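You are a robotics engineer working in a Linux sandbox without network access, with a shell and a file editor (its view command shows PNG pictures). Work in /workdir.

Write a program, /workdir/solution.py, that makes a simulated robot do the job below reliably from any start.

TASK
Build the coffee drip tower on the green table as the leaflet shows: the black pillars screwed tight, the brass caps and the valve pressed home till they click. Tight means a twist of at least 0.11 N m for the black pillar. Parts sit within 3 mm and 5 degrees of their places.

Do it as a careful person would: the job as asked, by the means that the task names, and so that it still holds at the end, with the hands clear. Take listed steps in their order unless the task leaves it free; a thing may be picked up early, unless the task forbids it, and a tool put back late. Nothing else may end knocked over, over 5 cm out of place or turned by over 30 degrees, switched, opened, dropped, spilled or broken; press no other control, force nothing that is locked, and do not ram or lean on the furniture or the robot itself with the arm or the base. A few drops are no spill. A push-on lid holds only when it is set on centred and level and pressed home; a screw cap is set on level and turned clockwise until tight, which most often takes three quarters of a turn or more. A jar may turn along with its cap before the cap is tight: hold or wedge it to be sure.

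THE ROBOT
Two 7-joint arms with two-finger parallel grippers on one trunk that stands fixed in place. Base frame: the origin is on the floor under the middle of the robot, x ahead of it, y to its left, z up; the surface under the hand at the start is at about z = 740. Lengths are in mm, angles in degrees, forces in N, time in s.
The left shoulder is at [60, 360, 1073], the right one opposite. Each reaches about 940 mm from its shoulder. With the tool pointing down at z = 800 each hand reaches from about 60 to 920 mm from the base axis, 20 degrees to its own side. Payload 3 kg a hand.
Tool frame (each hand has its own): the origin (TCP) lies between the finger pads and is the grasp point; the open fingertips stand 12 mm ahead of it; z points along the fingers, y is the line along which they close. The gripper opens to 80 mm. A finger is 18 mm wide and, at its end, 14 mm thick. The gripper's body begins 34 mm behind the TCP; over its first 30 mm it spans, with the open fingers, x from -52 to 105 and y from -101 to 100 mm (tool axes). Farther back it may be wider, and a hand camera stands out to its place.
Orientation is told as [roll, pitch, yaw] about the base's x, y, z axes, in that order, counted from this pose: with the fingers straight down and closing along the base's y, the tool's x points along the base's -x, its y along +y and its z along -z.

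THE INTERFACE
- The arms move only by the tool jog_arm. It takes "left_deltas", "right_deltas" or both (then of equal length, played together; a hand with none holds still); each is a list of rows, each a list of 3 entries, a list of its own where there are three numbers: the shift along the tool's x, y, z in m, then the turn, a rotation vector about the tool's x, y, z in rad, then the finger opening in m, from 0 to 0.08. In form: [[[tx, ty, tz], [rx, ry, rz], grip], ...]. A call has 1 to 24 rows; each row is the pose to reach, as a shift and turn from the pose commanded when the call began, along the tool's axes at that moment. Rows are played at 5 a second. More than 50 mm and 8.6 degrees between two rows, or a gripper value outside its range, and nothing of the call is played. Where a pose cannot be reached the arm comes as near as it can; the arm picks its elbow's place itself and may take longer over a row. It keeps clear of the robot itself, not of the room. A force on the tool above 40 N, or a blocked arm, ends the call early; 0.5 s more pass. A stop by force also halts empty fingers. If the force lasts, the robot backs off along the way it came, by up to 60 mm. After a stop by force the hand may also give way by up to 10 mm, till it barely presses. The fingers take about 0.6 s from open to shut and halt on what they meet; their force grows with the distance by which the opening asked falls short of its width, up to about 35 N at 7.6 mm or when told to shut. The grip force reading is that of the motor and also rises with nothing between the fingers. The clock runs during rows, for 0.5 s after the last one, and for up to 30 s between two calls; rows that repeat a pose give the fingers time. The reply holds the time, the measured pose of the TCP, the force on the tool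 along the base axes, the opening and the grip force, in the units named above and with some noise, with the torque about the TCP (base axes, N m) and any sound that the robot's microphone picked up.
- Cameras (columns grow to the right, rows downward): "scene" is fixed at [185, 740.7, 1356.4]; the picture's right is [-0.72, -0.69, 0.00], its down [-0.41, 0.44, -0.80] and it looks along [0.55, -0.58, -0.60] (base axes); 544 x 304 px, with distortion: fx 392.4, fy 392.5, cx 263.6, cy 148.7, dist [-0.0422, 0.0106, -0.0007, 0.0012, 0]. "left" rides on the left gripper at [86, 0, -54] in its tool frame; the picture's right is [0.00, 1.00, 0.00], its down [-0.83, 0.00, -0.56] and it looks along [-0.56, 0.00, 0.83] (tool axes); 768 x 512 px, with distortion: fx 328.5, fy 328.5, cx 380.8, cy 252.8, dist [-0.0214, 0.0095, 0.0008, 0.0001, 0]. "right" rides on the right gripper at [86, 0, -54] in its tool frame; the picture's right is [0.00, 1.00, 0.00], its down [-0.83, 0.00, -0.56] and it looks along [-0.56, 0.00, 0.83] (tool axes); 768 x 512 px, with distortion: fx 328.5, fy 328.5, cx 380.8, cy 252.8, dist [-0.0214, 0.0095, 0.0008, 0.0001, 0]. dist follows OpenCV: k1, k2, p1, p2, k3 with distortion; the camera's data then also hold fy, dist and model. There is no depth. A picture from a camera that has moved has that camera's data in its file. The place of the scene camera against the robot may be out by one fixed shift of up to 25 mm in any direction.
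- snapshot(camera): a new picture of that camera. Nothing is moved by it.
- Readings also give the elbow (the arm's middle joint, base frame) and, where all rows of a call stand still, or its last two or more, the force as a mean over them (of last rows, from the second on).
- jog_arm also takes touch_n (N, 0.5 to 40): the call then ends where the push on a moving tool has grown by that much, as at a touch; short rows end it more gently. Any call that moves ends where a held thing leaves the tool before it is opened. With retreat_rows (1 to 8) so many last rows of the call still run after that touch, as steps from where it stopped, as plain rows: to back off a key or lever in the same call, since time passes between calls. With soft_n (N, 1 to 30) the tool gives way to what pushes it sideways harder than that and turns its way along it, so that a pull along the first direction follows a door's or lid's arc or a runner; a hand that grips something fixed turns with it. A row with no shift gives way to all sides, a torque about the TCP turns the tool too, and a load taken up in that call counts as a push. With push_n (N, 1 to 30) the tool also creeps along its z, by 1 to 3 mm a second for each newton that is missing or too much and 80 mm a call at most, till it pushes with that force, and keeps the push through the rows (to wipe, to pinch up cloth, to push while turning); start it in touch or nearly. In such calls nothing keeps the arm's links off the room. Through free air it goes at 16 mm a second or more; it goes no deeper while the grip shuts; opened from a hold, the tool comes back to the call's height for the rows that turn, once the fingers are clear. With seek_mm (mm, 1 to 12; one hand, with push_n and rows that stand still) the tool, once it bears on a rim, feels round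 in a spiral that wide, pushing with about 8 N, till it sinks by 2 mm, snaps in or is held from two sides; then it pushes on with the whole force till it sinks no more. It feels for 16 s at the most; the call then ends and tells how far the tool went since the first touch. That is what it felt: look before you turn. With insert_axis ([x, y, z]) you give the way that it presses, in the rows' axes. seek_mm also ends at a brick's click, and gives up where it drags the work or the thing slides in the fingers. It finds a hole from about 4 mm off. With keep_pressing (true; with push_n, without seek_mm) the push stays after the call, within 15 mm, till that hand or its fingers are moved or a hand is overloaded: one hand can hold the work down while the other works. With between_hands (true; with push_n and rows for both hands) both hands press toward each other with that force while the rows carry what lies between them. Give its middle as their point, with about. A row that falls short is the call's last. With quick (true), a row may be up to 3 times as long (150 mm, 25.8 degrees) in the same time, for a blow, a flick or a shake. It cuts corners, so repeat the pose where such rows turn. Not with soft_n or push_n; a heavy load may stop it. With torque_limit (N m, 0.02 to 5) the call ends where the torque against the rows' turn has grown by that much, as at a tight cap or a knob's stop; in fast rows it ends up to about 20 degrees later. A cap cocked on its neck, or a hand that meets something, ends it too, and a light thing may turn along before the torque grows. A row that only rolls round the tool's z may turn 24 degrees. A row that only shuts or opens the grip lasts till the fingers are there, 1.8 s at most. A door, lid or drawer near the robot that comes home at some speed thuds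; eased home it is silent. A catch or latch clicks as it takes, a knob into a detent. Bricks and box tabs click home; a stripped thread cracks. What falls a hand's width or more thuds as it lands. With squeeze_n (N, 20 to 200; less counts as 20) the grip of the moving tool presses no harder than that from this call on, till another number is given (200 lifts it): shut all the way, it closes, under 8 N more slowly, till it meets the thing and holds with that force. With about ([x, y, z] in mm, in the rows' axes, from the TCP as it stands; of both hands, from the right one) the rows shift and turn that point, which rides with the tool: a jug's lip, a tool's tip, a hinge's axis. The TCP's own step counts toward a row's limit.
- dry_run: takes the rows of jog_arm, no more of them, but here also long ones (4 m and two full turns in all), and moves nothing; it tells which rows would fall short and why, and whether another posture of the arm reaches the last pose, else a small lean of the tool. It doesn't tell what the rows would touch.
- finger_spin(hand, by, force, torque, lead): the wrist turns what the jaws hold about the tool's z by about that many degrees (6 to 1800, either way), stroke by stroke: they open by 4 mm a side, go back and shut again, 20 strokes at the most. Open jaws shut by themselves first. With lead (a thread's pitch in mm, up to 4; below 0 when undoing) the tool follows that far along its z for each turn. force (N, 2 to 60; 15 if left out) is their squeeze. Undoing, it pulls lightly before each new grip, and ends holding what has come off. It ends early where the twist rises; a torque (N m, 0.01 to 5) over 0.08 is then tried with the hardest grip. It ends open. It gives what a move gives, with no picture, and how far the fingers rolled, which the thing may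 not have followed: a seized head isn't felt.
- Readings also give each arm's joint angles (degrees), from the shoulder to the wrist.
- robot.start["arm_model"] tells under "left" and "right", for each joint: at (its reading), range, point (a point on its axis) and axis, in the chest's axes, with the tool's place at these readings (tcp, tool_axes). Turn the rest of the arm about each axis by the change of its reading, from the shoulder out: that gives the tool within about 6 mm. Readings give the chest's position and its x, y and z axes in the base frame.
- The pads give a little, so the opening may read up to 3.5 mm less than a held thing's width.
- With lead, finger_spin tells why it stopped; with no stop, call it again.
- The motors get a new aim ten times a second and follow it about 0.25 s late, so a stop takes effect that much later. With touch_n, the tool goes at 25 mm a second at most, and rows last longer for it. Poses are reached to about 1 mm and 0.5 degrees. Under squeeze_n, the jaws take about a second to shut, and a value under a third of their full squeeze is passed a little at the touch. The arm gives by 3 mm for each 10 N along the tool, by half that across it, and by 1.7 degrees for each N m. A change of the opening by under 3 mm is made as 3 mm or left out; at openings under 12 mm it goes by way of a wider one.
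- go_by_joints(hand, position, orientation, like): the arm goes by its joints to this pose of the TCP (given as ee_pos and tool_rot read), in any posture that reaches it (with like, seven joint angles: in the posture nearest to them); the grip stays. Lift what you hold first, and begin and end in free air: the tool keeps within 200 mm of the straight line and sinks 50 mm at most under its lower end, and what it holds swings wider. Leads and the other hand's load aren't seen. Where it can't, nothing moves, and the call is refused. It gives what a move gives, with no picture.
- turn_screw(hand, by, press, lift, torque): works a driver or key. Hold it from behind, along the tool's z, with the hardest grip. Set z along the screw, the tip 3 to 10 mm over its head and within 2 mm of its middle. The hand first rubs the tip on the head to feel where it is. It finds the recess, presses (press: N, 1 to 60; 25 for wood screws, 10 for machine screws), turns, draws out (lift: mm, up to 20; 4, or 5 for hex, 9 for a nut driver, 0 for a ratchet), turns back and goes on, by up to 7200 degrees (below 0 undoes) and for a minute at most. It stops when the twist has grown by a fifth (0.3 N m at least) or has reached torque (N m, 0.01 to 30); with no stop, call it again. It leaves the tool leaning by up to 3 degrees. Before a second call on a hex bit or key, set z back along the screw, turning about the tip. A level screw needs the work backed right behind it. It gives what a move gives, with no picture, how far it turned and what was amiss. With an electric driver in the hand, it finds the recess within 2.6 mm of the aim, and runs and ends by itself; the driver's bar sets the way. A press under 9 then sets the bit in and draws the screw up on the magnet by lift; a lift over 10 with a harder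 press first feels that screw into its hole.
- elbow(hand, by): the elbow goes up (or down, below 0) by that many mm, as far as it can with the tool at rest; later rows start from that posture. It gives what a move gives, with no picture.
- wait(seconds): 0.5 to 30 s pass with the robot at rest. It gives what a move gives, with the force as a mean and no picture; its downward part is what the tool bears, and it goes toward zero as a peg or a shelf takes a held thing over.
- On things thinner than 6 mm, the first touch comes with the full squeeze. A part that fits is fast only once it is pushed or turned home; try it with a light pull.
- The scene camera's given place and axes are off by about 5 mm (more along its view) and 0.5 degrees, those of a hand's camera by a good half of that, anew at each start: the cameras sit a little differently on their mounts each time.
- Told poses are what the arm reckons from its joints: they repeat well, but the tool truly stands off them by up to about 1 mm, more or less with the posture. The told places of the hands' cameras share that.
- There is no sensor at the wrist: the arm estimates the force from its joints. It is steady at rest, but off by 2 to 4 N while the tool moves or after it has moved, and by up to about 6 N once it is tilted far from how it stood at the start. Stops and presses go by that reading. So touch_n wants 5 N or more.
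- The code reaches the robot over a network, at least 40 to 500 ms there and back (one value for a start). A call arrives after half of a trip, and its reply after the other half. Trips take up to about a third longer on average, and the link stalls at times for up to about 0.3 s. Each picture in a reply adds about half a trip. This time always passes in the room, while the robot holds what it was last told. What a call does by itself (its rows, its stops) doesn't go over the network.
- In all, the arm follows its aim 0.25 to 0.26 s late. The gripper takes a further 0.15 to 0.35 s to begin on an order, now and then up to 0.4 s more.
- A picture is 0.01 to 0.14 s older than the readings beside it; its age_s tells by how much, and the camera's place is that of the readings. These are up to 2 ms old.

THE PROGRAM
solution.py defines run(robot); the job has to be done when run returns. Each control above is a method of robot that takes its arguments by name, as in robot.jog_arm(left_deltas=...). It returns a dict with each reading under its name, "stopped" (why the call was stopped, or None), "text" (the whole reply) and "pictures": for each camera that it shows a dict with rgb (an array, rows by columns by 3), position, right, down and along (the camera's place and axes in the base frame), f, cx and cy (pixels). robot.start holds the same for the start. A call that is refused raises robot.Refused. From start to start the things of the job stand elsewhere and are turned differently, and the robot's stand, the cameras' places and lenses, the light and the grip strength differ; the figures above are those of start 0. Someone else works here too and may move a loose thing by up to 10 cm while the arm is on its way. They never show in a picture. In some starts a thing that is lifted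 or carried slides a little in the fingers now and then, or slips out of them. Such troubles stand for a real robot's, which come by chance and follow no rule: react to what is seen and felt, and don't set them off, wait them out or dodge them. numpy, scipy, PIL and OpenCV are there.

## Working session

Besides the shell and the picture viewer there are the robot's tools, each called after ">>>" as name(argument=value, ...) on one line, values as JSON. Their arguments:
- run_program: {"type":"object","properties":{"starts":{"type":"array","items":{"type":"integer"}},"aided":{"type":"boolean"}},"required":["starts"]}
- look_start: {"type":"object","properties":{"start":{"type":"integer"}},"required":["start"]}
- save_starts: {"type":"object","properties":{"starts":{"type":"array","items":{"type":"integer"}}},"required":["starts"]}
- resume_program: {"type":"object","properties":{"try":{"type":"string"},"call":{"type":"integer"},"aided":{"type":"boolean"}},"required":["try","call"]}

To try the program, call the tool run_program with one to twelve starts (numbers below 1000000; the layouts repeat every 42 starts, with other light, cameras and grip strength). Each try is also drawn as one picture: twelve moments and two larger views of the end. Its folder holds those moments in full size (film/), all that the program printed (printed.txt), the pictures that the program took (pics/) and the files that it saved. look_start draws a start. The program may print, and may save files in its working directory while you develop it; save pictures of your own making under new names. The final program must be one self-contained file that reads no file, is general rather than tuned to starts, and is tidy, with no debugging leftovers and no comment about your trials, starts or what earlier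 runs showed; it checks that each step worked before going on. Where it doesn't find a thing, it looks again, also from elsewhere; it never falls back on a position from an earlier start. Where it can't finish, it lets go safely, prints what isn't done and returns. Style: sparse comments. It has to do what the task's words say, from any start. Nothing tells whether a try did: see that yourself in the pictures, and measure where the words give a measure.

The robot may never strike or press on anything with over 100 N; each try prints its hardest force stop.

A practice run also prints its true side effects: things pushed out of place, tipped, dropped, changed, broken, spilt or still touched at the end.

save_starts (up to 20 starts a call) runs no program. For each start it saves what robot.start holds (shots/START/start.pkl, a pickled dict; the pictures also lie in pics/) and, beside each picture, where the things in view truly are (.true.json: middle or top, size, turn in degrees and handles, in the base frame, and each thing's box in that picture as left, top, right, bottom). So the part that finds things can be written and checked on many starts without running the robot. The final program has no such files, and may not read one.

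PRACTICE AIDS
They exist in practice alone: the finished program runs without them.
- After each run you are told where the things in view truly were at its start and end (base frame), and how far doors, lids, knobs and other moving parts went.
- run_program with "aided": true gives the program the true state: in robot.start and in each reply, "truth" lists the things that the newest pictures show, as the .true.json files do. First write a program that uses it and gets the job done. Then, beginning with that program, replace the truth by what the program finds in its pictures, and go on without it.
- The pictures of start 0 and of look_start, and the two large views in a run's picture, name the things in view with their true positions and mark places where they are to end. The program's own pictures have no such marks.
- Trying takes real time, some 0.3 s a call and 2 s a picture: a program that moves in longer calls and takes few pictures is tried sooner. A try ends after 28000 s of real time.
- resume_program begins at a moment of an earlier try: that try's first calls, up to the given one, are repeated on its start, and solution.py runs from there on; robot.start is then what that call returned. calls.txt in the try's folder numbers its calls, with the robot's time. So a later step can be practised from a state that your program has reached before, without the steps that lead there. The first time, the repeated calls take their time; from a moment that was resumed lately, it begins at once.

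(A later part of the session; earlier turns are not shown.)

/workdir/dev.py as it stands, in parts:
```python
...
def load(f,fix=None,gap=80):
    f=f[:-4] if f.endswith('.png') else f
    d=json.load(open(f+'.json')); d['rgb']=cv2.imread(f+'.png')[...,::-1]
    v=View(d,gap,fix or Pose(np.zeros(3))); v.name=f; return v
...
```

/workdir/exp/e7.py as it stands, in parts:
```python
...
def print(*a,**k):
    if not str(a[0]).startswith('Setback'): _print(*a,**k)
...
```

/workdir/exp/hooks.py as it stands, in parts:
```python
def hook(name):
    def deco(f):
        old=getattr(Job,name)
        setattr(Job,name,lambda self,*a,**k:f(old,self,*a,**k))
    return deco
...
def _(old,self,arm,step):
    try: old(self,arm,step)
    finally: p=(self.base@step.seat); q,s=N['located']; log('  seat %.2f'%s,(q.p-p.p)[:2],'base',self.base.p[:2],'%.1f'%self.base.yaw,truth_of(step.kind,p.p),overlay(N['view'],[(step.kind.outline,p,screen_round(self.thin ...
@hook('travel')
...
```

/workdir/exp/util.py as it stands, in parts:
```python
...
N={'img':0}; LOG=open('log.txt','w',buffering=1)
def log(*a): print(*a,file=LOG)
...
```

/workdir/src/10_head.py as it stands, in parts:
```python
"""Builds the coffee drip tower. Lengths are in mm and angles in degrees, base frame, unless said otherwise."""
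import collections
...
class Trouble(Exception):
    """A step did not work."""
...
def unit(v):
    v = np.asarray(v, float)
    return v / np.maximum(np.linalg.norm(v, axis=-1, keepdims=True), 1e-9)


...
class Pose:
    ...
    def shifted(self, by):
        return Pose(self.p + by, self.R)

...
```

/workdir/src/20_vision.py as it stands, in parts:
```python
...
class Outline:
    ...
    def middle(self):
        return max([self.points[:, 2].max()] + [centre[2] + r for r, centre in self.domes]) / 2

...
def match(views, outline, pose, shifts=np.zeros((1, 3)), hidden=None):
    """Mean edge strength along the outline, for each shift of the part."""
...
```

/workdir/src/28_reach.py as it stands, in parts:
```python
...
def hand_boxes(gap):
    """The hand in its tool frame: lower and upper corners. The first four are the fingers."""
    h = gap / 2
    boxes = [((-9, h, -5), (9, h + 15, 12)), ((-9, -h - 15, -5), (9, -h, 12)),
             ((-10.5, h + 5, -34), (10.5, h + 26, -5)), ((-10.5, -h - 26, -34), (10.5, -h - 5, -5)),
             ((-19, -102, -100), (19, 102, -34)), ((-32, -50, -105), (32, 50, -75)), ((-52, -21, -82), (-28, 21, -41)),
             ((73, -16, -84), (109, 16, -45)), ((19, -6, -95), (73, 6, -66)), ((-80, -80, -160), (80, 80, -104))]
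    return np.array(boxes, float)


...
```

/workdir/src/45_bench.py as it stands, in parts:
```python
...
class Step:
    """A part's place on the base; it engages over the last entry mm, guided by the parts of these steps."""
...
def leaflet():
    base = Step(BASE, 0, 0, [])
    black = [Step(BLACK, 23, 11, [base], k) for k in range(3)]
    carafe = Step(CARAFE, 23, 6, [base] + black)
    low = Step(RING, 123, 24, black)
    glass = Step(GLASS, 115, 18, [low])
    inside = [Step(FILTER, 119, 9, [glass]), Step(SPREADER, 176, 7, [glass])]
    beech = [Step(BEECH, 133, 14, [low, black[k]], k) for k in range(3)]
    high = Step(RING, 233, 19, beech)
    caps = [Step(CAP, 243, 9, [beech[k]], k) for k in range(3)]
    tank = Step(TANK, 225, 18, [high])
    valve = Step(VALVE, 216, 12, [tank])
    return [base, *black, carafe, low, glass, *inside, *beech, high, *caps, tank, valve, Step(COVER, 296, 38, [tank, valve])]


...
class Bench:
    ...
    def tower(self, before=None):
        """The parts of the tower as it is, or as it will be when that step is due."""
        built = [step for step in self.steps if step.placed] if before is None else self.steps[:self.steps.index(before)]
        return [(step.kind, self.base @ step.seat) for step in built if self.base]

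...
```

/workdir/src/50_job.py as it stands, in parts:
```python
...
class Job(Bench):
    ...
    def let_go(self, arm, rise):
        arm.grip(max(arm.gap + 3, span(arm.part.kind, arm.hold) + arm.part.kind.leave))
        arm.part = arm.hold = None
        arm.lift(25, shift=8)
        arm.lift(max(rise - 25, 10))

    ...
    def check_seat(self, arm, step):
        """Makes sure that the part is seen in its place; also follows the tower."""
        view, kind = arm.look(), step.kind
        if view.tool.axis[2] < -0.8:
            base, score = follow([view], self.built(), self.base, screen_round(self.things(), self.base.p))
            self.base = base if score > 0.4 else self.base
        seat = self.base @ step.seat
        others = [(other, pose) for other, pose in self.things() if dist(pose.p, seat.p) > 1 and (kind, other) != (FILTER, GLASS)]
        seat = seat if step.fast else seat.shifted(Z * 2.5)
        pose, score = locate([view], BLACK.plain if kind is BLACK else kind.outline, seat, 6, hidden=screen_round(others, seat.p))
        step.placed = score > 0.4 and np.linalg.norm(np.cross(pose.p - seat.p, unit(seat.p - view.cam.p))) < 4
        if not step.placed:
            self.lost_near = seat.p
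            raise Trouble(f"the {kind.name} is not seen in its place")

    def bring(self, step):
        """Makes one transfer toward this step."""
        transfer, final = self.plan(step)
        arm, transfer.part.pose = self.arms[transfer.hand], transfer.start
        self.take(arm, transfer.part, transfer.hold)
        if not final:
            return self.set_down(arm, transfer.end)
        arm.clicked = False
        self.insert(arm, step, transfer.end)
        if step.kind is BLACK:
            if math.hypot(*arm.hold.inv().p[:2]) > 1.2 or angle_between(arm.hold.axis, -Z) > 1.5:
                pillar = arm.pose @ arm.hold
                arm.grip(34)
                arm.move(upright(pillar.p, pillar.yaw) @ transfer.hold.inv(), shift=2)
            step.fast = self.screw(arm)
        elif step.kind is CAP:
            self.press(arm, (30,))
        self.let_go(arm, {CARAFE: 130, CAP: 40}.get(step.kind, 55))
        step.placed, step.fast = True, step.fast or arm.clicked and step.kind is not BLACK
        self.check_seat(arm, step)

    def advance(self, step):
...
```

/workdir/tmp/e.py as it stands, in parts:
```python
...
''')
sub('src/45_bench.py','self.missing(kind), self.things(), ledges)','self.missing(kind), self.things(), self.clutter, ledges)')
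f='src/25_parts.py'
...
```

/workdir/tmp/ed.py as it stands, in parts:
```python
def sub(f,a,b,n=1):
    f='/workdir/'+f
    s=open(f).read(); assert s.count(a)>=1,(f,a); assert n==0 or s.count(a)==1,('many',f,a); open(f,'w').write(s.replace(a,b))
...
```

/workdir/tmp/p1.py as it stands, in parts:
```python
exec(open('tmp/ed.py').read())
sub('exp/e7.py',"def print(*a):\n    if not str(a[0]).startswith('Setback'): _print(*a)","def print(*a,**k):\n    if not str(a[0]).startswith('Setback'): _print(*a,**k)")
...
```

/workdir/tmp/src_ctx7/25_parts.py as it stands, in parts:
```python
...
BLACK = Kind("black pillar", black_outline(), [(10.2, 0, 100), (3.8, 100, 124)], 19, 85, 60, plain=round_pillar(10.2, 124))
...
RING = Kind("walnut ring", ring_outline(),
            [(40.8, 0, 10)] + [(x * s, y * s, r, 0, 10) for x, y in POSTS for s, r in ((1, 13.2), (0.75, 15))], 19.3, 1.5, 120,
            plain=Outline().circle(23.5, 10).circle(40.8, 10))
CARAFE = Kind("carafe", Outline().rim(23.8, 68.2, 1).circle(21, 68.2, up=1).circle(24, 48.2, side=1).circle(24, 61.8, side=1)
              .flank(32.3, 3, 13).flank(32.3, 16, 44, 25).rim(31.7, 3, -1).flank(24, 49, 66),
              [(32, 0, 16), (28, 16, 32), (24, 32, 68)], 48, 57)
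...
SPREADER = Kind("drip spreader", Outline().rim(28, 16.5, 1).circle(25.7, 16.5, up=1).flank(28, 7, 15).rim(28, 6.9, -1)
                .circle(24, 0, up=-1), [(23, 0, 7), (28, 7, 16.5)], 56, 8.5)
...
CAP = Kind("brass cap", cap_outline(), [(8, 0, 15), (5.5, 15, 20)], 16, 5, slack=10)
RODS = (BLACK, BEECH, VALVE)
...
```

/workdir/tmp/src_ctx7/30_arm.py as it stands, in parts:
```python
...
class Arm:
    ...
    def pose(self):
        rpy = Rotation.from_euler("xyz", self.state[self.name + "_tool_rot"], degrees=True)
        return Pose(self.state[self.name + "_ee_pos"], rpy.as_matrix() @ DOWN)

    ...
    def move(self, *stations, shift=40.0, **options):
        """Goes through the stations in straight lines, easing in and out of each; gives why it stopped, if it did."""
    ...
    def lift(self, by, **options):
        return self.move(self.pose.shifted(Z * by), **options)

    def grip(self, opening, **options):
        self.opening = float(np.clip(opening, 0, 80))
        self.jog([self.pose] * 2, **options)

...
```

```bash
cd /workdir && cat > tmp/cen2.py <<'EOF'
import re,glob,sys,numpy as np,collections,pickle
np.set_printoptions(precision=1,suppress=True,linewidth=200)
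R=collections.defaultdict(list)
names={'carafe':797,'grounds glass':889,'stem filter':885,'drip spreader':924,'drip tank':1004,'drip valve':1013,'tank cover':1044}
for d in sorted(sum([glob.glob(f'runs/{r}_*') for r in sys.argv[1:]],[])):
    seen=collections.defaultdict(list)
    for f in sorted(glob.glob(d+'/d*_hold.pkl')):
        k,*_,T=pickle.load(open(f,'rb'))
        if not T: continue
        b=[t['centre'][:2] for t in T if 'black' in t['name'] and abs(t['centre'][2]-825)<2]
        base=[t['centre'][:2] for t in T if 'base' in t['name']]
        be=[t['centre'][:2] for t in T if 'beech' in t['name'] and abs(t['centre'][2]-932.5)<2]
        if len(b)==3: c=np.mean(b,0)
        elif base: c=np.array(base[0])
        elif len(be)==3: c=np.mean(be,0)
        else: continue
        for t in T:
            for n,z in names.items():
                if n in t['name'] and abs(t['centre'][2]-z)<3 and np.hypot(*(t['centre'][:2]-c))<8: seen[n].append(t['centre'][:2]-c)
    for n,v in seen.items(): R[n].append((d[5:],v[0],v[-1],np.mean(v,0),len(v)))
for n,v in R.items():
    m=np.array([x[3] for x in v]); r=np.hypot(*m.T)
    print('%-14s n=%d'%(n,len(v)),'first',np.mean([x[1] for x in v],0),np.std([x[1] for x in v],0),'last',np.mean([x[2] for x in v],0),np.std([x[2] for x in v],0),'worst',np.sort(r)[-6:],[v[i][0] for i in np.argsort(r)[-3:]])
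EOF
python3 tmp/cen2.py 04[0-9] 05[34]; python3 - <<'EOF'
import pickle,glob
f=sorted(glob.glob('/workdir/runs/054_start113/d*_hold.pkl'))[-1]
for t in pickle.load(open(f,'rb'))[-1][:16]: print({k:v for k,v in t.items() if k not in('box','boxes')})
EOF
```

```text
carafe         n=41 first [0.1 0.1] [0.9 0.9] last [0.1 0.2] [0.9 1. ] worst [1.9 2.  2.4 2.6 2.8 2.9] ['049_start46', '047_start41', '046_start41']
grounds glass  n=40 first [ 0.2 -0.1] [0.8 0.7] last [-0.  -0.1] [0.8 0.8] worst [1.5 1.7 1.9 1.9 1.9 1.9] ['041_start28', '054_start119', '041_start26']
stem filter    n=39 first [-0.3 -0. ] [1.1 1. ] last [-0.3 -0. ] [1.1 1. ] worst [2.4 2.4 2.5 2.6 2.7 2.9] ['054_start106', '045_start74', '041_start28']
drip spreader  n=40 first [-0.1 -0.2] [1.2 1. ] last [-0.1 -0.2] [1.2 1.1] worst [2.4 2.4 2.4 2.4 2.6 2.7] ['041_start32', '041_start26', '054_start106']
drip tank      n=36 first [-0.4 -0.1] [0.7 0.7] last [-0.1 -0.2] [0.8 0.8] worst [1.3 1.4 1.4 1.5 1.6 1.7] ['054_start114', '045_start20', '045_start38']
drip valve     n=1 first [-1. -1.] [0. 0.] last [-1. -1.] [0. 0.] worst [1.4] ['047_start41']
{'name': 'beech pillar', 'centre': [632.0, 103.0, 932.0], 'size': [21.0, 21.0, 119.0], 'yaw': -121.0, 'tilt': 0, 'foot_top_z': [873.0, 992.0]}
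{'name': 'beech pillar', 'centre': [556.0, 170.0, 932.0], 'size': [21.0, 21.0, 119.0], 'yaw': -58.0, 'tilt': 0, 'foot_top_z': [873.0, 992.0]}
{'name': 'beech pillar', 'centre': [538.0, 70.0, 932.0], 'size': [21.0, 21.0, 119.0], 'yaw': -45.0, 'tilt': 0, 'foot_top_z': [873.0, 992.0]}
{'name': 'walnut ring', 'centre': [590.0, 112.0, 868.0], 'size': [127.0, 114.0, 10.0], 'yaw': -101.0, 'tilt': 0, 'foot_top_z': [863.0, 873.0]}
{'name': 'walnut ring', 'centre': [566.0, 103.0, 978.0], 'size': [127.0, 114.0, 10.0], 'yaw': 139.0, 'tilt': 0, 'foot_top_z': [973.0, 983.0]}
{'name': 'amber carafe', 'centre': [575.0, 114.0, 797.0], 'size': [64.0, 64.0, 68.0], 'yaw': -134.0, 'tilt': 0, 'foot_top_z': [763.0, 831.0]}
{'name': 'grounds glass', 'centre': [575.0, 114.0, 889.0], 'size': [56.0, 56.0, 68.0], 'yaw': -105.0, 'tilt': 0, 'foot_top_z': [855.0, 923.0]}
{'name': 'blue drip tank', 'centre': [576.0, 115.0, 1004.0], 'size': [56.0, 56.0, 78.0], 'yaw': 86.0, 'tilt': 0, 'foot_top_z': [965.0, 1043.0]}
{'name': 'stem filter', 'centre': [575.0, 115.0, 885.0], 'size': [36.0, 36.0, 53.0], 'yaw': 20.0, 'tilt': 0, 'foot_top_z': [859.0, 912.0]}
{'name': 'drip spreader', 'centre': [574.0, 114.0, 924.0], 'size': [56.0, 56.0, 17.0], 'yaw': 151.0, 'tilt': 0, 'foot_top_z': [916.0, 933.0]}
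{'name': 'tank cover', 'centre': [576.0, 115.0, 1119.0], 'size': [56.0, 56.0, 17.0], 'yaw': -126.0, 'tilt': 0, 'foot_top_z': [1110.0, 1128.0]}
{'name': 'black pillar', 'centre': [632.0, 104.0, 825.0], 'size': [19.0, 22.0, 124.0], 'yaw': -67.0, 'tilt': 0, 'foot_top_z': [763.0, 887.0]}
{'name': 'brass cap', 'centre': [556.0, 170.0, 993.0], 'size': [16.0, 16.0, 20.0], 'yaw': 77.0, 'tilt': 0, 'foot_top_z': [983.0, 1004.0]}
{'name': 'black pillar', 'centre': [537.0, 71.0, 825.0], 'size': [19.0, 22.0, 124.0], 'yaw': -55.0, 'tilt': 0, 'foot_top_z': [763.0, 887.0]}
{'name': 'brass cap', 'centre': [632.0, 103.0, 993.0], 'size': [16.0, 16.0, 20.0], 'yaw': 49.0, 'tilt': 0, 'foot_top_z': [983.0, 1003.0]}
{'name': 'black pillar', 'centre': [557.0, 170.0, 825.0], 'size': [19.0, 22.0, 124.0], 'yaw': 6.0, 'tilt': 0, 'foot_top_z': [763.0, 887.0]}
```

```bash
cd /workdir && cat > tmp/cen3.py <<'EOF'
import re,glob,sys,numpy as np,collections,pickle
np.set_printoptions(precision=2,suppress=True,linewidth=200)
R=collections.defaultdict(list)
names={'carafe':797,'grounds glass':889,'stem filter':885,'drip spreader':924,'drip tank':1004,'tank cover':1044}
parent={'stem filter':'grounds glass','drip spreader':'grounds glass','tank cover':'drip tank'}
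for d in sorted(sum([glob.glob(f'runs/{r}_*') for r in sys.argv[1:]],[])):
    seen=collections.defaultdict(list)
    for f in sorted(glob.glob(d+'/d*_hold.pkl')):
        k,*_,T=pickle.load(open(f,'rb'))
        if not T: continue
        b=[t['centre'][:2] for t in T if 'black' in t['name'] and abs(t['centre'][2]-825)<2]
        base=[t['centre'][:2] for t in T if 'base' in t['name']]
        if len(b)==3: c=np.mean(b,0)
        elif base: c=np.array(base[0])
        else: continue
        for t in T:
            for n,z in names.items():
                if n in t['name'] and abs(t['centre'][2]-z)<3 and np.hypot(*(t['centre'][:2]-c))<8: seen[n].append(t['centre'][:2]-c)
    put={}
    try: L=open(d+'/log.txt').read().split('\n')
    except: continue
    for l in L:
        m=re.match(r'PLAN (.*) (left|right) cost.* put (\S+)/(\S+)',l)
        if m: kind=m[1]; put[kind]=[m[2],float(m[3]),float(m[4]),0,None]
        m=re.match(r'  tower ',l)
        if m and kind in put: put[kind][3]+=1
        m=re.match(r'  seat (\S+) \[(.*?)\]',l)
        if m and kind in put: put[kind][4]=np.array(m[2].split(),float)
    for n,v in seen.items():
        if n in put and put[n][4] is not None:
            a=np.radians(put[n][1]); M=np.array([[np.cos(a),np.sin(a)],[-np.sin(a),np.cos(a)]]); o=np.mean(v[:3],0)
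            rel=o-np.mean(seen[parent[n]][-len(v):][:3],0) if n in parent and seen[parent[n]] else o
            R[n].append((put[n][0],put[n][2],put[n][3],M@o,M@rel,M@put[n][4]))
for n,v in R.items():
    o,rel,s=(np.array([x[i] for x in v]) for i in(3,4,5)); lean=np.array([x[1] for x in v])
    print('%-14s n=%d tries %.1f'%(n,len(v),np.mean([x[2] for x in v])),'base',o.mean(0),o.std(0),'rel',rel.mean(0),rel.std(0),'seat',s.mean(0),s.std(0),'corr',np.array([np.corrcoef(o[:,i],s[:,i])[0,1] for i in(0,1)]),'lean',collections.Counter(lean.astype(int).tolist()).most_common(4))
EOF
python3 tmp/cen3.py 04[0-9] 05[34]
```

```text
carafe         n=38 tries 1.0 base [0.27 0.18] [0.79 0.71] rel [0.27 0.18] [0.79 0.71] seat [0.08 0.25] [0.62 0.51] corr [0.87 0.77] lean [(6, 38)]
grounds glass  n=37 tries 1.1 base [-0.06 -0.04] [0.75 0.74] rel [-0.06 -0.04] [0.75 0.74] seat [ 0.1  -0.12] [0.3  0.47] corr [0.71 0.73] lean [(0, 22), (-10, 11), (6, 4)]
stem filter    n=38 tries 1.0 base [-0.38 -0.09] [1.01 1.04] rel [-0.35 -0.08] [0.56 0.52] seat [-0.2  -0.12] [0.66 0.72] corr [0.88 0.89] lean [(0, 38)]
drip spreader  n=38 tries 1.0 base [-0.04 -0.06] [1.22 1.04] rel [-0.03 -0.1 ] [0.61 0.58] seat [ 0.63 -0.07] [0.85 0.71] corr [0.9  0.89] lean [(0, 19), (12, 7), (6, 6), (-10, 3)]
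drip tank      n=34 tries 1.1 base [-0.28 -0.17] [0.72 0.68] rel [-0.28 -0.17] [0.72 0.68] seat [-0.22 -0.13] [0.41 0.22] corr [0.71 0.37] lean [(0, 28), (6, 3), (-10, 3)]
```

```bash
cd /workdir && cat > tmp/cen4.py <<'EOF'
exec(open('tmp/cen3.py').read().split('for n,v in R.items()')[0].replace("R[n].append((put[n][0],put[n][2],put[n][3],M@o,M@rel,M@put[n][4]))","R[d].append((n,put[n][0],put[n][1],o,rel,M,put[n][4]))"))
import itertools
for a,b in itertools.combinations(list(names)[:5],2):
    P=[(x,y) for v in R.values() for x in v for y in v if x[0]==a and y[0]==b and x[1]==y[1]]
    c=lambda f:np.array([np.corrcoef([f(x)[i] for x,y in P],[f(y)[i] for x,y in P])[0,1] for i in(0,1)])
    print('%-14s %-14s n=%d'%(a,b,len(P)),'tool frame',c(lambda x:x[5]@x[4]),'base frame',c(lambda x:x[4]))
EOF
python3 tmp/cen4.py 04[0-9] 05[34]; sed -n 1,140p src/27_finding.py
```

```text
carafe         grounds glass  n=16 tool frame [-0.29  0.4 ] base frame [0.09 0.31]
carafe         stem filter    n=18 tool frame [0.24 0.06] base frame [ 0.24 -0.47]
carafe         drip spreader  n=21 tool frame [0.16 0.44] base frame [0.45 0.29]
carafe         drip tank      n=22 tool frame [ 0.15 -0.03] base frame [0.35 0.12]
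grounds glass  stem filter    n=25 tool frame [0.15 0.24] base frame [0.24 0.24]
grounds glass  drip spreader  n=18 tool frame [0.07 0.83] base frame [0.24 0.52]
grounds glass  drip tank      n=27 tool frame [0.14 0.56] base frame [0.25 0.53]
stem filter    drip spreader  n=18 tool frame [0.15 0.64] base frame [0.29 0.51]
stem filter    drip tank      n=24 tool frame [0.3  0.45] base frame [0.38 0.42]
drip spreader  drip tank      n=17 tool frame [0.44 0.63] base frame [0.5  0.61]
# ---------------------------------------------------------------- finding things on the table

COLOURS = {
    "table": ((-0.06, -0.05, -0.75), (0.06, 0.05, 0.35)),
    "wood": ((0.28, -0.18, -1.4), (0.62, 0.16, -0.1)),
    "beech": ((0.3, -0.45, -1.0), (0.56, -0.15, 0.3)),
    "black": ((-0.1, -0.1, -4.0), (0.35, 0.35, -0.95)),
    "amber": ((0.45, -2.0, -1.5), (1.0, -0.05, -0.1)),
    "blue": ((-0.6, 0.28, -1.2), (-0.08, 0.9, 0.0)),
    "red": ((0.6, -0.3, -1.4), (2.0, 0.3, 0.1)),
    "steel": ((0.07, 0.07, -0.9), (0.27, 0.27, 0.6)),
    "glass": ((0.025, 0.025, -0.3), (0.22, 0.22, 0.6)),
    "brass": ((0.17, -1.5, -1.3), (0.52, -0.3, 0.6)),
}


def votes(views, points, colour, hidden=None):
    """In how many views each point has that colour, and how many show it."""
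    low, high = COLOURS[colour]
    yes, shown = np.zeros(points.shape[:-1]), np.zeros(points.shape[:-1])
    for view in views:
        pixels = view.project(points)
        seen, found = view.sees(pixels), view.colour(pixels)
        if hidden is not None:
            seen &= ~hidden(view.cam.p, points)
        yes += seen & (found > low).all(-1) & (found < high).all(-1)
        shown += seen
    return yes, shown


def share_of(views, points, colour, hidden=None):
    yes, shown = votes(views, points, colour, hidden)
    return yes / np.maximum(shown, 1)


def scan(views, outline, rest, spots, hidden=None):
    """How well a part, resting like rest does at the origin, matches at each spot; and how many views show it."""
    total, count = np.zeros(len(spots)), np.zeros(len(spots))
    tiles = np.unique(np.floor(spots[:, :2] / 64), axis=0, return_inverse=True)[1].ravel()
    for tile in range(tiles.max() + 1 if len(spots) else 0):
        members = np.flatnonzero(tiles == tile)
        middle = spots[members].mean(0)
        pose = rest.shifted(middle)
        for view in views:
            points, _, normals = trace(view, outline, pose, hidden)
            if len(points) > 12:
                every = np.linspace(0, len(points) - 1, min(len(points), 44)).astype(int)
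                pixels = view.project(pose(points[every])[:, None] + (spots[members] - middle))
                seen = view.sees(pixels)
                total[members] += (view.edge(pixels, normals[every]) * seen).mean(0)
                count[members] += seen.mean(0)
    return total / np.maximum(count, 1), count


def peaks(spots, scores, apart, most):
    found, scores = [], scores.copy()
    while len(found) < most and len(scores) and scores.max() > 0:
        found.append(spots[scores.argmax()])
        scores[np.linalg.norm(spots - found[-1], axis=1) < apart] = 0
    return found


def table_grid(middle, reach, step):
    return grid(reach, step) + [middle[0], middle[1], TABLE]


class Table:
    """A map of the table top: where it is bare, and where the leaflets' stands hide it up to its far edge."""

    def __init__(self, views, middle):
        cells = table_grid(middle, 640, 4)
        self.cells = cells.reshape(2 * [math.isqrt(len(cells))] + [3])
        green = votes(views, self.cells, "table")[0] > 0
        _, labels, stats, _ = cv2.connectedComponentsWithStats(cv2.erode(green.astype(np.uint8), np.ones((3, 3))))
        main = cv2.dilate((labels == 1 + stats[1:, cv2.CC_STAT_AREA].argmax()).astype(np.uint8), np.ones((3, 3)))
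        corners = cv2.boxPoints(cv2.minAreaRect(cv2.findNonZero(main)))
        top = cv2.fillConvexPoly(np.zeros_like(main), corners.astype(np.int32), 1) > 0
        behind = top & (np.cumsum(main[::-1], 0)[::-1] == 0)
        blocks = cv2.connectedComponents(cv2.morphologyEx((top & ~green).astype(np.uint8), cv2.MORPH_OPEN, np.ones((9, 9))))[1]
        self.stand = behind | (np.isin(blocks, blocks[behind]) & (blocks > 0))
        self.top, self.bare = top & ~self.stand, top & green
        self.steel = share_of(views, self.cells + Z * 12, "steel") > 0.3
        self.raised = votes(views, self.cells + Z * 11, "table")[0] == 0
        self.taken = np.zeros_like(top)
        self.leeway = 4 * cv2.distanceTransform(self.top.astype(np.uint8), cv2.DIST_L2, 3)

    def at(self, layer, points):
        index = np.clip(np.rint((np.asarray(points) - self.cells[0, 0]) / 4).astype(int), 0, len(layer) - 1)
        return layer[index[..., 0], index[..., 1]]

    def spots(self, middle, reach, step):
        spots = table_grid(middle, reach, step)
        return spots[self.at(self.top, spots)]

    def clutter(self, things):
        """Points on whatever else stands on the table."""
        low = self.top & ~self.bare & self.raised & (self.leeway > 8)
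        for kind, pose in things:
            if pose.p[2] < TABLE + 5 or kind is CAP:
                shadow = cv2.convexHull(np.float32((pose(kind.skin) - self.cells[0, 0])[:, 1::-1] / 4))
                shadow = cv2.fillConvexPoly(np.zeros(low.shape, np.uint8), np.rint(shadow).astype(np.int32), 1)
                low &= (cv2.dilate(shadow, np.ones((5, 5))) == 0) | (self.steel & (kind in (CAP, BASE)))
        low = cv2.morphologyEx(low.astype(np.uint8), cv2.MORPH_OPEN, np.ones((3, 3)))
        rows, columns = np.indices(low.shape)
        keep = (low > 0) & ((cv2.erode(low, np.ones((3, 3))) == 0) | ((rows % 3 == 0) & (columns % 3 == 0)))
        near_steel = cv2.dilate((self.steel & (low > 0)).astype(np.uint8), np.ones((7, 7))) > 0
        self.taken = (low > 0) & ~near_steel
        points = [self.cells[keep] + Z * np.where(near_steel[keep], 12, 24)[:, None]]
        depth = 4 * np.cumsum(self.stand, 0)
        keep = self.stand & (depth[-1] > 40) & (columns % 4 == 0) & ((depth <= 70) | ((rows % 6 == 0) & (depth < 150)))
        return np.vstack(points + [self.cells[keep] + Z * np.minimum(4 * depth[keep], 285)[:, None]])


def girdle(r, z, count=4):
    return [heading(360 * k / count) * r + Z * z for k in range(count)]


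# The colour of each kind, points that show it, and the heights of what it may stand on.
LOOKS = {
    RING: ("wood", girdle(32, 10, 6), (0,)),
    BLACK: ("black", [Z * 65, Z * 40, Z * 15, Z * 90], (12, 0)),
    BEECH: ("beech", [Z * 65, Z * 40, Z * 15, Z * 90], (12, 0)),
    CARAFE: ("amber", girdle(14, 25), (0,)),
    TANK: ("blue", girdle(14, 45), (0,)),
    COVER: ("wood", girdle(18, 16, 6), (0,)),
    FILTER: ("red", [Z * 44, Z * 48], (0,)),
    SPREADER: ("steel", girdle(12, 12), (0,)),
    GLASS: ("glass", girdle(14, 35), (0,)),
    VALVE: ("brass", [Z * 96, Z * 102, Z * 108, Z * 60], (15, 0)),
    CAP: ("brass", girdle(4.5, 10) + [Z * 5, Z * 15], (0, 11)),
}


def screen_round(things, p, sought=None):
    return Screen([(kind, pose) for kind, pose in things if dist(pose.p[:2], p[:2]) < 220], sought)


def likeness(views, part, hidden=None):
    """From 0 to 1, how much the views look like this part."""
    colour, marks, _ = LOOKS[part.kind]
```

```bash
cd /workdir && sed -n 140,396p src/27_finding.py
```

```text
    colour, marks, _ = LOOKS[part.kind]
    yes, shown = votes(views, part.pose(marks), colour, hidden)
    score = match(views, part.outline, part.pose, hidden=hidden)[0] * yes.sum() / max(shown.sum(), min(len(views), 2) * 0.7 * len(marks))
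    if part.kind is CAP:
        score *= (1 - share_of(views, part.middle + np.array(girdle(17, 0, 8)), colour).mean()) * (1 if part.lying else 0.85)
    return float(score)


def restings(kind, dropped):
    """Groups of the ways in which the part may rest on a level top, with its middle over the origin."""
    standing, lying = [upright(np.zeros(3))], [upright(np.zeros(3), yaw) @ on_side(kind) for yaw in range(0, 360, 15)]
    if kind is CAP:
        return [lying[:1], standing]
    return [standing] + [lying] * (dropped and kind in (CARAFE, GLASS, TANK, FILTER))


def resting_parts(views, kind, rests, spots, most, others):
    """Likely parts that rest at these spots as one of the rests does at the origin."""
    (colour, marks, _), found, several = LOOKS[kind], [], len(rests) > 1
    coloured = spots[share_of(views, spots + (Z * rests[0](marks[0])[2] if several else rests[0](marks[0])), colour) > 0.15]
    spots = spots[cKDTree(coloured).query(spots, distance_upper_bound=24)[0] < 24] if several else coloured
    scores, coarse = np.zeros((len(rests), len(spots))), [view.shrunk(2) for view in views] if several else views
    for row, rest in zip(scores, rests):
        shares = share_of(views, spots[:, None] + rest(marks), colour).mean(1)
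        near = shares > 0.3
        row[near] = shares[near] * (1 if kind is CAP else scan(coarse, kind.plain, rest, spots[near])[0])
    yaws = np.arange(-9, 10, 3) if several else np.arange(0, 360, 15) if rests[0].axis[2] < 0.5 else np.arange(0, kind.period or 1, 4)
    for p in peaks(spots, scores.max(0), kind.radius + 4, most + (5 if kind is CAP else 2)):
        rest = rests[scores[:, (spots == p).all(1)].argmax()]
        pose, _ = locate(views, kind.outline, rest.shifted(p), 4, yaws, hidden=screen_round(others, p))
        found.append(Part(kind, pose, p[2]))
    return found


def other_way(view, cap, hidden):
    """The cap fitted as standing if it is thought to lie, and as lying if it is thought to stand."""
    spot = upright([*cap.middle[:2], cap.floor])
    guess, yaws = (spot, (0,)) if cap.lying else (spot @ on_side(CAP), np.arange(0, 360, 10))
    return Part(CAP, locate([view], CAP.outline, guess, 9, yaws, hidden=hidden)[0], cap.floor)


def streaks(cells, most):
    """The middles and directions of the longest thin, straight runs among these points."""
    cells, found = cells[np.random.default_rng(0).permutation(len(cells))[:1500]], []
    while len(found) < most and len(cells) > 8:
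        apart = np.linalg.norm(cells[:, None] - cells, axis=2)
        pairs = np.argwhere((apart > 30) & (apart < 100))
        if not len(pairs):
            break
        a, b = cells[pairs[np.linspace(0, len(pairs) - 1, 1200).astype(int)].T]
        offsets = cells - (a + b)[:, None] / 2
        along = np.einsum("ijk,ik->ij", offsets, unit(b - a))
        across = np.where(abs(along) < 56, np.sqrt(np.maximum((offsets ** 2).sum(2) - along ** 2, 0)), 99)
        filled = sum(((across < 6) & (abs(along - z) < 4)).any(1) for z in range(-52, 53, 8))
        core, shell = (across < 12).sum(1), ((across > 16) & (across < 28)).sum(1)
        best = (filled * (core / (core + shell)) + 1e-3 * core).argmax()
        members = cells[across[best] < 12]
        found.append((members.mean(0), np.linalg.svd(members - members.mean(0), full_matrices=False)[2][0]))
        cells = cells[across[best] > 18]
    return found


def loosely(views, kind, pose, hidden, outline=None):
    """Fits a part's place and tilt."""
    middle = Pose(Z * kind.outline.middle)
    return refine(views, outline or kind.plain, lambda x: pose @ middle @ Pose(x[:3], turn([x[3], x[4], 0])) @ middle.inv(), [5] * 5, hidden)


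def best_fits(views, kind, outline, poses, shifts, hidden):
    """Fits the part, beginning with those of these poses and shifts that match best."""
    coarse = [view.shrunk(2 if kind is CAP else 3) for view in views]
    scores = np.array([match(coarse, outline, pose, shifts, hidden) for pose in poses])
    starts = [poses[i].shifted(shifts[scores[i].argmax()]) for i in np.argsort(-scores.max(1))[:5]]
    return [loosely(views, kind, loosely(coarse, kind, pose, hidden, outline), hidden, outline) for pose in starts]


def tumbled(views, near, hidden):
    """Likely parts that rest at any angle, maybe propped on something, about where this one is thought to be."""
    kind, step, found = near.kind, 1.5 if near.kind is CAP else 3, []
    views = sorted(views, key=lambda view: dist(view.cam.p, near.middle))[:4]
    axes = [turn(Z * yaw) @ turn(Y * tilt) @ Z for tilt in (range(0, 33, 8) if kind is RING else range(0, 181, 15))
            for yaw in np.linspace(0, 360, 1 + int(24 * math.sin(math.radians(tilt))), endpoint=False)]
    poses = [tilted(near.middle, axis, kind) for axis in axes]
    poses = [pose.shifted(Z * (TABLE - pose(kind.skin)[:, 2].min())) for pose in poses]
    shifts = (grid(4 * step, step)[:, None] + Z * np.arange(0, near.floor - TABLE + 13, 3)[:, None]).reshape(-1, 3)
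    for pose in best_fits(views, kind, kind.plain, poses, shifts, hidden):
        pose = tilted(pose(Z * kind.outline.middle), pose.axis, kind)
        pose = max(alike(pose, 3)[:40 if kind is RING else 1], key=lambda spun: match(views, kind.outline, spun, hidden=hidden)[0])
        found.append(Part(kind, pose, max(pose(kind.skin)[:, 2].min(), TABLE)))
    return [part for part in found if part.skin[:, 2].min() > TABLE - 3]


def fallen_rods(views, kind, spots, others):
    """Likely pillars or valves that lie or lean, at any angle, over these spots."""
    colour, found, coarse = LOOKS[kind][0], [], [view.shrunk(3) for view in views]
    spots, shaft = (spots, Outline().flank(2.1, 0, 60)) if kind is VALVE else (spots[::3], Outline().flank(10.3, 30, 90))
    cells = np.vstack([(spots + Z * z)[votes(views, spots + Z * z, colour)[0] >= 2] for z in range(5, 80, 3)])
    yes, shown = votes(views, cells, colour, Screen(others, kind))
    for middle, axis in streaks(cells[(yes >= 2) & (yes > 0.7 * shown)], 5):
        hidden, ways = screen_round(others, middle, kind), []
        for way in (axis, -axis):
            pose = loosely(coarse, kind, tilted(middle, way, kind), hidden, shaft)
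            slides = np.arange(-56, 40, 1.5)[:, None] * pose.axis
            pose = pose.shifted(slides[match(views + coarse, kind.plain, pose, slides, hidden).argmax()])
            pose = loosely(views, kind, loosely(coarse, kind, pose, hidden), hidden)
            brass = share_of(views, pose([Z * 106, Z * 112]), "brass").mean()
            ways.append((match(views, kind.plain, pose, hidden=hidden)[0] + 0.2 * brass, pose))
        pose = max(ways, key=first)[1]
        found.append(Part(kind, tilted(pose(Z * kind.outline.middle), pose.axis, kind)))
    return [part for part in found if part.lying and part.skin[:, 2].min() > TABLE - 5]


def overlap(part, kind, pose):
    """Whether the part would be inside that other thing."""
    if kind is RING and part.kind not in (RING, COVER):
        return False
    inside = pose.inv()(part.pose(Z * np.linspace(0.1, 0.9, 9)[:, None] * part.kind.height))[:, None]
    x, y, r, low, high = kind.solids.T
    return ((np.hypot(inside[..., 0] - x, inside[..., 1] - y) < r + 3 * (kind is part.kind))
            & (inside[..., 2] > low) & (inside[..., 2] < high)).any(1).sum() > 2


def pierced(part, points):
    """Whether some of these points on other things would be deep inside the part."""
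    inside, (x, y, r, low, high) = part.pose.inv()(points)[:, None], part.kind.solids.T
    deep = (np.hypot(inside[..., 0] - x, inside[..., 1] - y) < r - 5) & (inside[..., 2] > low + 3) & (inside[..., 2] < high - 3)
    return deep.any(1).sum() > 3


def apart_from(things, kind, spots, dropped):
    """Those of the spots where a part of this kind has room between the things that stand on the table."""
    for other, pose in things:
        on_top = other in (RING, BASE) and kind is CAP or dropped and other is RING and kind not in (RING, COVER)
        if not (on_top or pose.p[2] > TABLE + 40 or pose.axis[2] < 0.5 and other in RODS):
            room = (41 if other is RING else other.radius) + min(kind.radius, 41) - 5
            spots = spots[np.hypot(*(spots - pose(Z * other.outline.middle))[:, :2].T) > room]
    return spots


def find_parts(views, kind, spots, most, others, possible, ledges=None):
    """Up to so many possible parts of this kind at these spots, apart from the others.
    With ledges, spots on top of other things, it also looks for parts that were dropped and may have landed any way."""
    def rate(candidates, weight=1.0):
        return [(weight * likeness(views, part, screen_round(others, part.middle, kind)), part) for part in candidates if possible(part)]

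    def best(least):
        parts = []
        for score, part in sorted(rated, key=first, reverse=True):
            if score > least and all(dist(part.middle[:2], other.middle[:2]) > 1.5 * kind.radius for other in parts):
                parts.append(part)
        return parts

    dropped = ledges is not None
    free = apart_from(others, kind, spots, dropped)
    levels = [free + Z * floor for floor in LOOKS[kind][2]] + (ledges or [])
    rated = rate([part for rests in restings(kind, dropped) for level in levels
                  for part in resting_parts(views, kind, rests, level, most, others)])
    if dropped and kind in RODS:
        rated += rate(fallen_rods(views, kind, spots, others))
    elif dropped:
        for near in best(0.15)[:most + 1]:
            rated += rate(tumbled(views, near, screen_round(others, near.middle, kind)), 0.93)
    return best(0.35)[:most]


def find_askew(views, kind, seat, hidden):
    """The part that matches best in this seat or somewhat above and beside it."""
    middle = seat(Z * kind.outline.middle)
    shifts = (grid(9, 3)[:, None] + Z * np.arange(0, 25, 3)[:, None]).reshape(-1, 3)
    tips = [np.zeros(3)] + [heading(way) * tip for tip in (8, 16, 24) for way in range(0, 360, 40)]
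    poses = [Pose(middle, turn(tip)) @ seat.shifted(-middle) for tip in tips]
    outline = kind.plain if kind is BLACK else kind.outline
    fits = best_fits(views, kind, outline, poses, shifts, hidden) + [loosely(views, kind, seat, hidden, outline)]
    return Part(kind, max(fits, key=lambda pose: match(views, outline, pose, hidden=hidden)[0] - 0.004 * dist(pose.p, seat.p)))


def fit_hold(view, part, hold):
    """How a part sits in the fingers, where it may have slid or tipped since it sat at hold; and how well that matches."""
    kind, outline, coarse, origin = part.kind, part.outline, view.shrunk(4), np.zeros(3)

    def fitted(seen, start, play):
        roll, spin = (3, 3) if kind is RING else (0.4, 1 if kind is BLACK else 1e-3)
        spread = (play, 0.4, play, roll, 1.5 * play, 0.7 if kind in (CAP, RING) else 1e-3, spin)
        pose = refine([seen], outline, lambda x: view.tool @ Pose(x[:3], turn(x[3:6])) @ start @ upright(origin, x[6]), spread)
        return view.tool.inv() @ pose

    def merit(other):
        return match([view], outline, view.tool @ other)[0] - 0.012 * min(dist(other.p, hold.p), 6) - 0.004 * min(twist(other, hold), 10)

    shifts = grid(12, 1.5, X, Z)
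    extras = itertools.product((-8, -4, 0, 4, 8), (-6, -3, 0, 3, 6)) if kind is RING else [(0, 0)]
    tipped = [Pose(origin, turn([roll, pitch, 0])) @ hold @ upright(origin, spin) for roll, spin in extras for pitch in range(-24, 25, 3)]
    scores = np.array([match([coarse], outline, view.tool @ h, shifts @ view.tool.R.T) for h in tipped])
    starts = [tipped[i].shifted(shifts[scores[i].argmax()]) for i in np.argsort(-scores.max(1))[:5]]
    best = max([fitted(view, hold, 0.4)] + [fitted(view, fitted(coarse, start, 1.5), 1) for start in [hold] + starts], key=merit)
    return best, float(match([view], outline, view.tool @ best)[0])


def follow(views, outline, last, hidden):
    """The tower's pose, which is near the last one unless the views clearly show otherwise; and how well it matches."""
    kept = refine(views, outline, lambda x: last @ upright([x[0], x[1], 0], x[2]), (0.7, 0.7, 0.08), hidden, (5, 3, 2, 1.5, 1.5))
    score = float(match(views, outline, kept, hidden=hidden)[0])
    moved, other = locate(views, outline, last, 8, np.arange(-14, 15, 2), hidden=hidden)
    return (moved, other) if other > score + 0.05 else (kept, score)


def sight_sidelong(view, outline, last, hidden):
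    """The same for a view from the side, in which the arm's small errors also show in the height."""
    shifts = grid(4.5, 0.5, view.cam.R[:, 0], Z)
    start = last.shifted(shifts[match([view], outline, last, shifts, hidden).argmax()])
    pose = refine([view], outline, start.shifted, (0.7, 0.7, 0.7), hidden)
    return pose, float(match([view], outline, pose, hidden=hidden)[0])


def find_rack(views, parts):
    rows = [np.array([part.pose.p for part in parts if part.kind is kind and part.floor > TABLE]) for kind in (BLACK, BEECH)]
    if len(rows[0]) < 3 or len(rows[1]) < 3:
        return None
    guess = upright([*rows[0].mean(0)[:2], TABLE], bearing(rows[1].mean(0) - rows[0].mean(0)))
    pose, score = locate(views, rack_outline(), guess, 3, (-1, 0, 1))
    return pose if score > 0.3 else None


def find_base(views, middle, reach, outline=BASE.outline, yaw=0.0):
    spots = table_grid(middle, reach, 4)
    spots = spots[share_of(views, spots[:, None] + girdle(68, 21, 8), "wood").mean(1) > 0.35]
    scores, _ = scan(views, BASE.outline, upright(np.zeros(3)), spots)
    found = [locate(views, outline, upright(p, yaw), 6, np.arange(-60, 60, 3), 1.5) for p in peaks(spots, scores, 30, 3)]
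    return max(found, key=lambda item: item[1], default=(None, 0.0))


def calibrate(views, base):
    """Fits the camera's place on its hand, and the base's pose, to views of the base from several sides."""
    def fitted_alone(view):
        pose, _ = locate([view], BASE.outline, base, 12, (-3, 0, 3), 1.5)
        return refine([view], BASE.outline, lambda x: Pose(pose.p + x[:3], turn(Z * x[3]) @ pose.R), (5, 5, 5, 2), widths=(5, 4, 3, 2))

    def misfit(y):
        fix, pose = unpacked(y)
        for view in views:
            view.correct(fix)
        return np.concatenate([np.sum(v.project(pose(p)) * n, 1) - goal for v, (p, n, goal, _) in zip(views, data)])

    def unpacked(y):
        return Pose(y[:3], turn(y[3:6])), upright(base.p + [y[6], y[7], 0], base.yaw + y[8])

    x, poses = np.zeros(9), [fitted_alone(view) for view in views]
    for width, scale in ((2, 3), (2.5, 1), (1.5, 0.5), (1.5, 0.4)):
        data = [edge_targets(view, BASE.outline, pose, width) for view, pose in zip(views, poses)]
        x = settle(misfit, x, np.concatenate([d[3] for d in data]), (5, 5, 5, 0.4, 0.4, 0.4, 10, 10, 5), scale)
        misfit(x)
        for view in views:
            view.forget_fingers()
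        poses = [unpacked(x)[1]] * len(views)
    return unpacked(x)
```

```bash
cd /workdir && cat > tmp/cen5.py <<'EOF'
exec(open('tmp/cen3.py').read().split('for n,v in R.items()')[0])
for n,v in R.items():
    o,s=(np.array([x[i] for x in v]) for i in(3,5)); r=np.hypot(*o.T); m=np.hypot(*s.T)
    for th in(1.0,1.4):
        after=np.where((m>th)[:,None],o-s,o)
        print('%-14s th %.1f trig %d/%d'%(n,th,(m>th).sum(),len(m)),'worst before',np.sort(r)[-4:].round(1),'after',np.sort(np.hypot(*after.T))[-4:].round(1))
EOF
python3 tmp/cen5.py 04[0-9] 05[34]; grep -h -A9 "PLAN tank cover.* put" runs/054*/log.txt | grep "  seat" | cut -c1-90
```

```text
carafe         th 1.0 trig 9/38 worst before [1.7 1.9 2.  2.4] after [1.3 1.4 1.4 1.4]
carafe         th 1.4 trig 3/38 worst before [1.7 1.9 2.  2.4] after [1.5 1.7 1.7 2. ]
grounds glass  th 1.0 trig 6/37 worst before [1.7 1.7 1.9 1.9] after [1.4 1.5 1.7 1.9]
grounds glass  th 1.4 trig 0/37 worst before [1.7 1.7 1.9 1.9] after [1.7 1.7 1.9 1.9]
stem filter    th 1.0 trig 12/38 worst before [2.4 2.6 2.7 2.9] after [1.5 1.5 1.5 2.2]
stem filter    th 1.4 trig 6/38 worst before [2.4 2.6 2.7 2.9] after [2.1 2.1 2.2 2.4]
drip spreader  th 1.0 trig 19/38 worst before [2.4 2.4 2.6 2.7] after [1.8 1.9 2.4 2.6]
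drip spreader  th 1.4 trig 12/38 worst before [2.4 2.4 2.6 2.7] after [1.9 2.4 2.4 2.6]
drip tank      th 1.0 trig 2/34 worst before [1.4 1.5 1.6 1.7] after [1.5 1.5 1.6 1.7]
drip tank      th 1.4 trig 0/34 worst before [1.4 1.5 1.6 1.7] after [1.4 1.5 1.6 1.7]
  seat 0.77 [0.1 0.5] base [579.7  11.6] -10.0 T[579.0, 12.0, 1044.0] tilt 0 d096
  seat 0.85 [-0.9 -0.2] base [623.3 163.7] -15.8 T[623.0, 164.0, 1044.0] tilt 0 d088
  seat 0.80 [-0.8  0.4] base [677.7  63.1] -11.9 T[678.0, 64.0, 1044.0] tilt 0 d096
  seat 0.81 [-0.2  0.2] base [577.7 -38.9] -4.1 T[577.0, -39.0, 1044.0] tilt 0 d101
  seat 0.80 [ 0.1 -0.1] base [574.9 115.9] -10.6 T[576.0, 115.0, 1044.0] tilt 0 d090
  seat 0.84 [-0.6  1.5] base [679.9  64.4] -21.1 T[680.0, 66.0, 1044.0] tilt 0 d130
  seat 0.84 [1.1 0.7] base [627.5 -40. ] -16.2 T[628.0, -39.0, 1044.0] tilt 0 d094
  seat 0.84 [ 0.2 -0.5] base [576.1 164.8] -13.6 T[576.0, 165.0, 1044.0] tilt 0 d088
  seat 0.85 [ 0.  -0.9] base [582.5  18.7] -10.0 T[582.0, 16.0, 1044.0] tilt 0 d102
  seat 0.82 [-0.3  0. ] base [576.1   9.4] -12.0 T[575.0, 9.0, 1044.0] tilt 0 d089
  seat 0.84 [-0.3 -0.1] base [628.5  12.6] -20.2 T[628.0, 13.0, 1044.0] tilt 0 d094
  seat 0.84 [-0.2 -0.4] base [578.9   9.8] -14.6 T[579.0, 9.0, 1044.0] tilt 0 d097
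```

```bash
cd /workdir && cp -r src tmp/src_v2 && python3 - <<'EOF'
exec(open('tmp/ed.py').read())
f='src/50_job.py'
sub(f,'''        """Makes sure that the part is seen in its place; also follows the tower."""''','''        """Makes sure that the part is seen in its place, and gives how far off the middle; also follows the tower."""''')
sub(f,'''            raise Trouble(f"the {kind.name} is not seen in its place")
''','''            raise Trouble(f"the {kind.name} is not seen in its place")
        return pose.p - seat.p

    def centre(self, arm, step, grasp, offset):
        """Takes hold of a part that has play in its place again, and slides it to the middle."""
        above, opening = arm.pose, arm.opening
        if not arm.move(grasp, shift=5, touch_n=7):
            arm.grip(0)
            arm.move(arm.pose.shifted(-unit(offset) * min(np.linalg.norm(offset), 2.5)))
            arm.grip(opening)
        arm.lift(25, shift=8)
        arm.move(above)
        self.check_seat(arm, step)
''')
sub(f,'''        self.let_go(arm, {CARAFE: 130, CAP: 40}.get(step.kind, 55))
        step.placed, step.fast = True, step.fast or arm.clicked and step.kind is not BLACK
        self.check_seat(arm, step)
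''','''        grasp = arm.pose
        self.let_go(arm, {CARAFE: 130, CAP: 40}.get(step.kind, 55))
        step.placed, step.fast = True, step.fast or arm.clicked and step.kind is not BLACK
        offset = self.check_seat(arm, step)
        if step.kind not in (*RODS, RING, CAP) and np.linalg.norm(offset) > 1.1:
            self.centre(arm, step, grasp, offset)
''')
sub('src/45_bench.py','Step(SPREADER, 176, 7','Step(SPREADER, 176.5, 7')
sub('exp/hooks.py','''    try: old(self,arm,step)
    finally: p=''','''    try: return old(self,arm,step)
    finally: p=''')
open('exp/hooks.py','a').write('''@hook('centre')
def _(old,self,arm,step,grasp,offset):
    def where():
        T=N.get('truth',[]); b=[t['centre'][:2] for t in T if 'black' in t['name']]; base=[t['centre'][:2] for t in T if 'base' in t['name']]
        return np.mean(b,0) if len(b)==3 else base
    log('  CENTRE',step.kind.name,offset,'axis',where()); old(self,arm,step,grasp,offset); log('  centred axis',where())
''')
EOF
./mk.sh exp/util.py exp/hooks.py exp/e7.py
```

```text
(no output)
```

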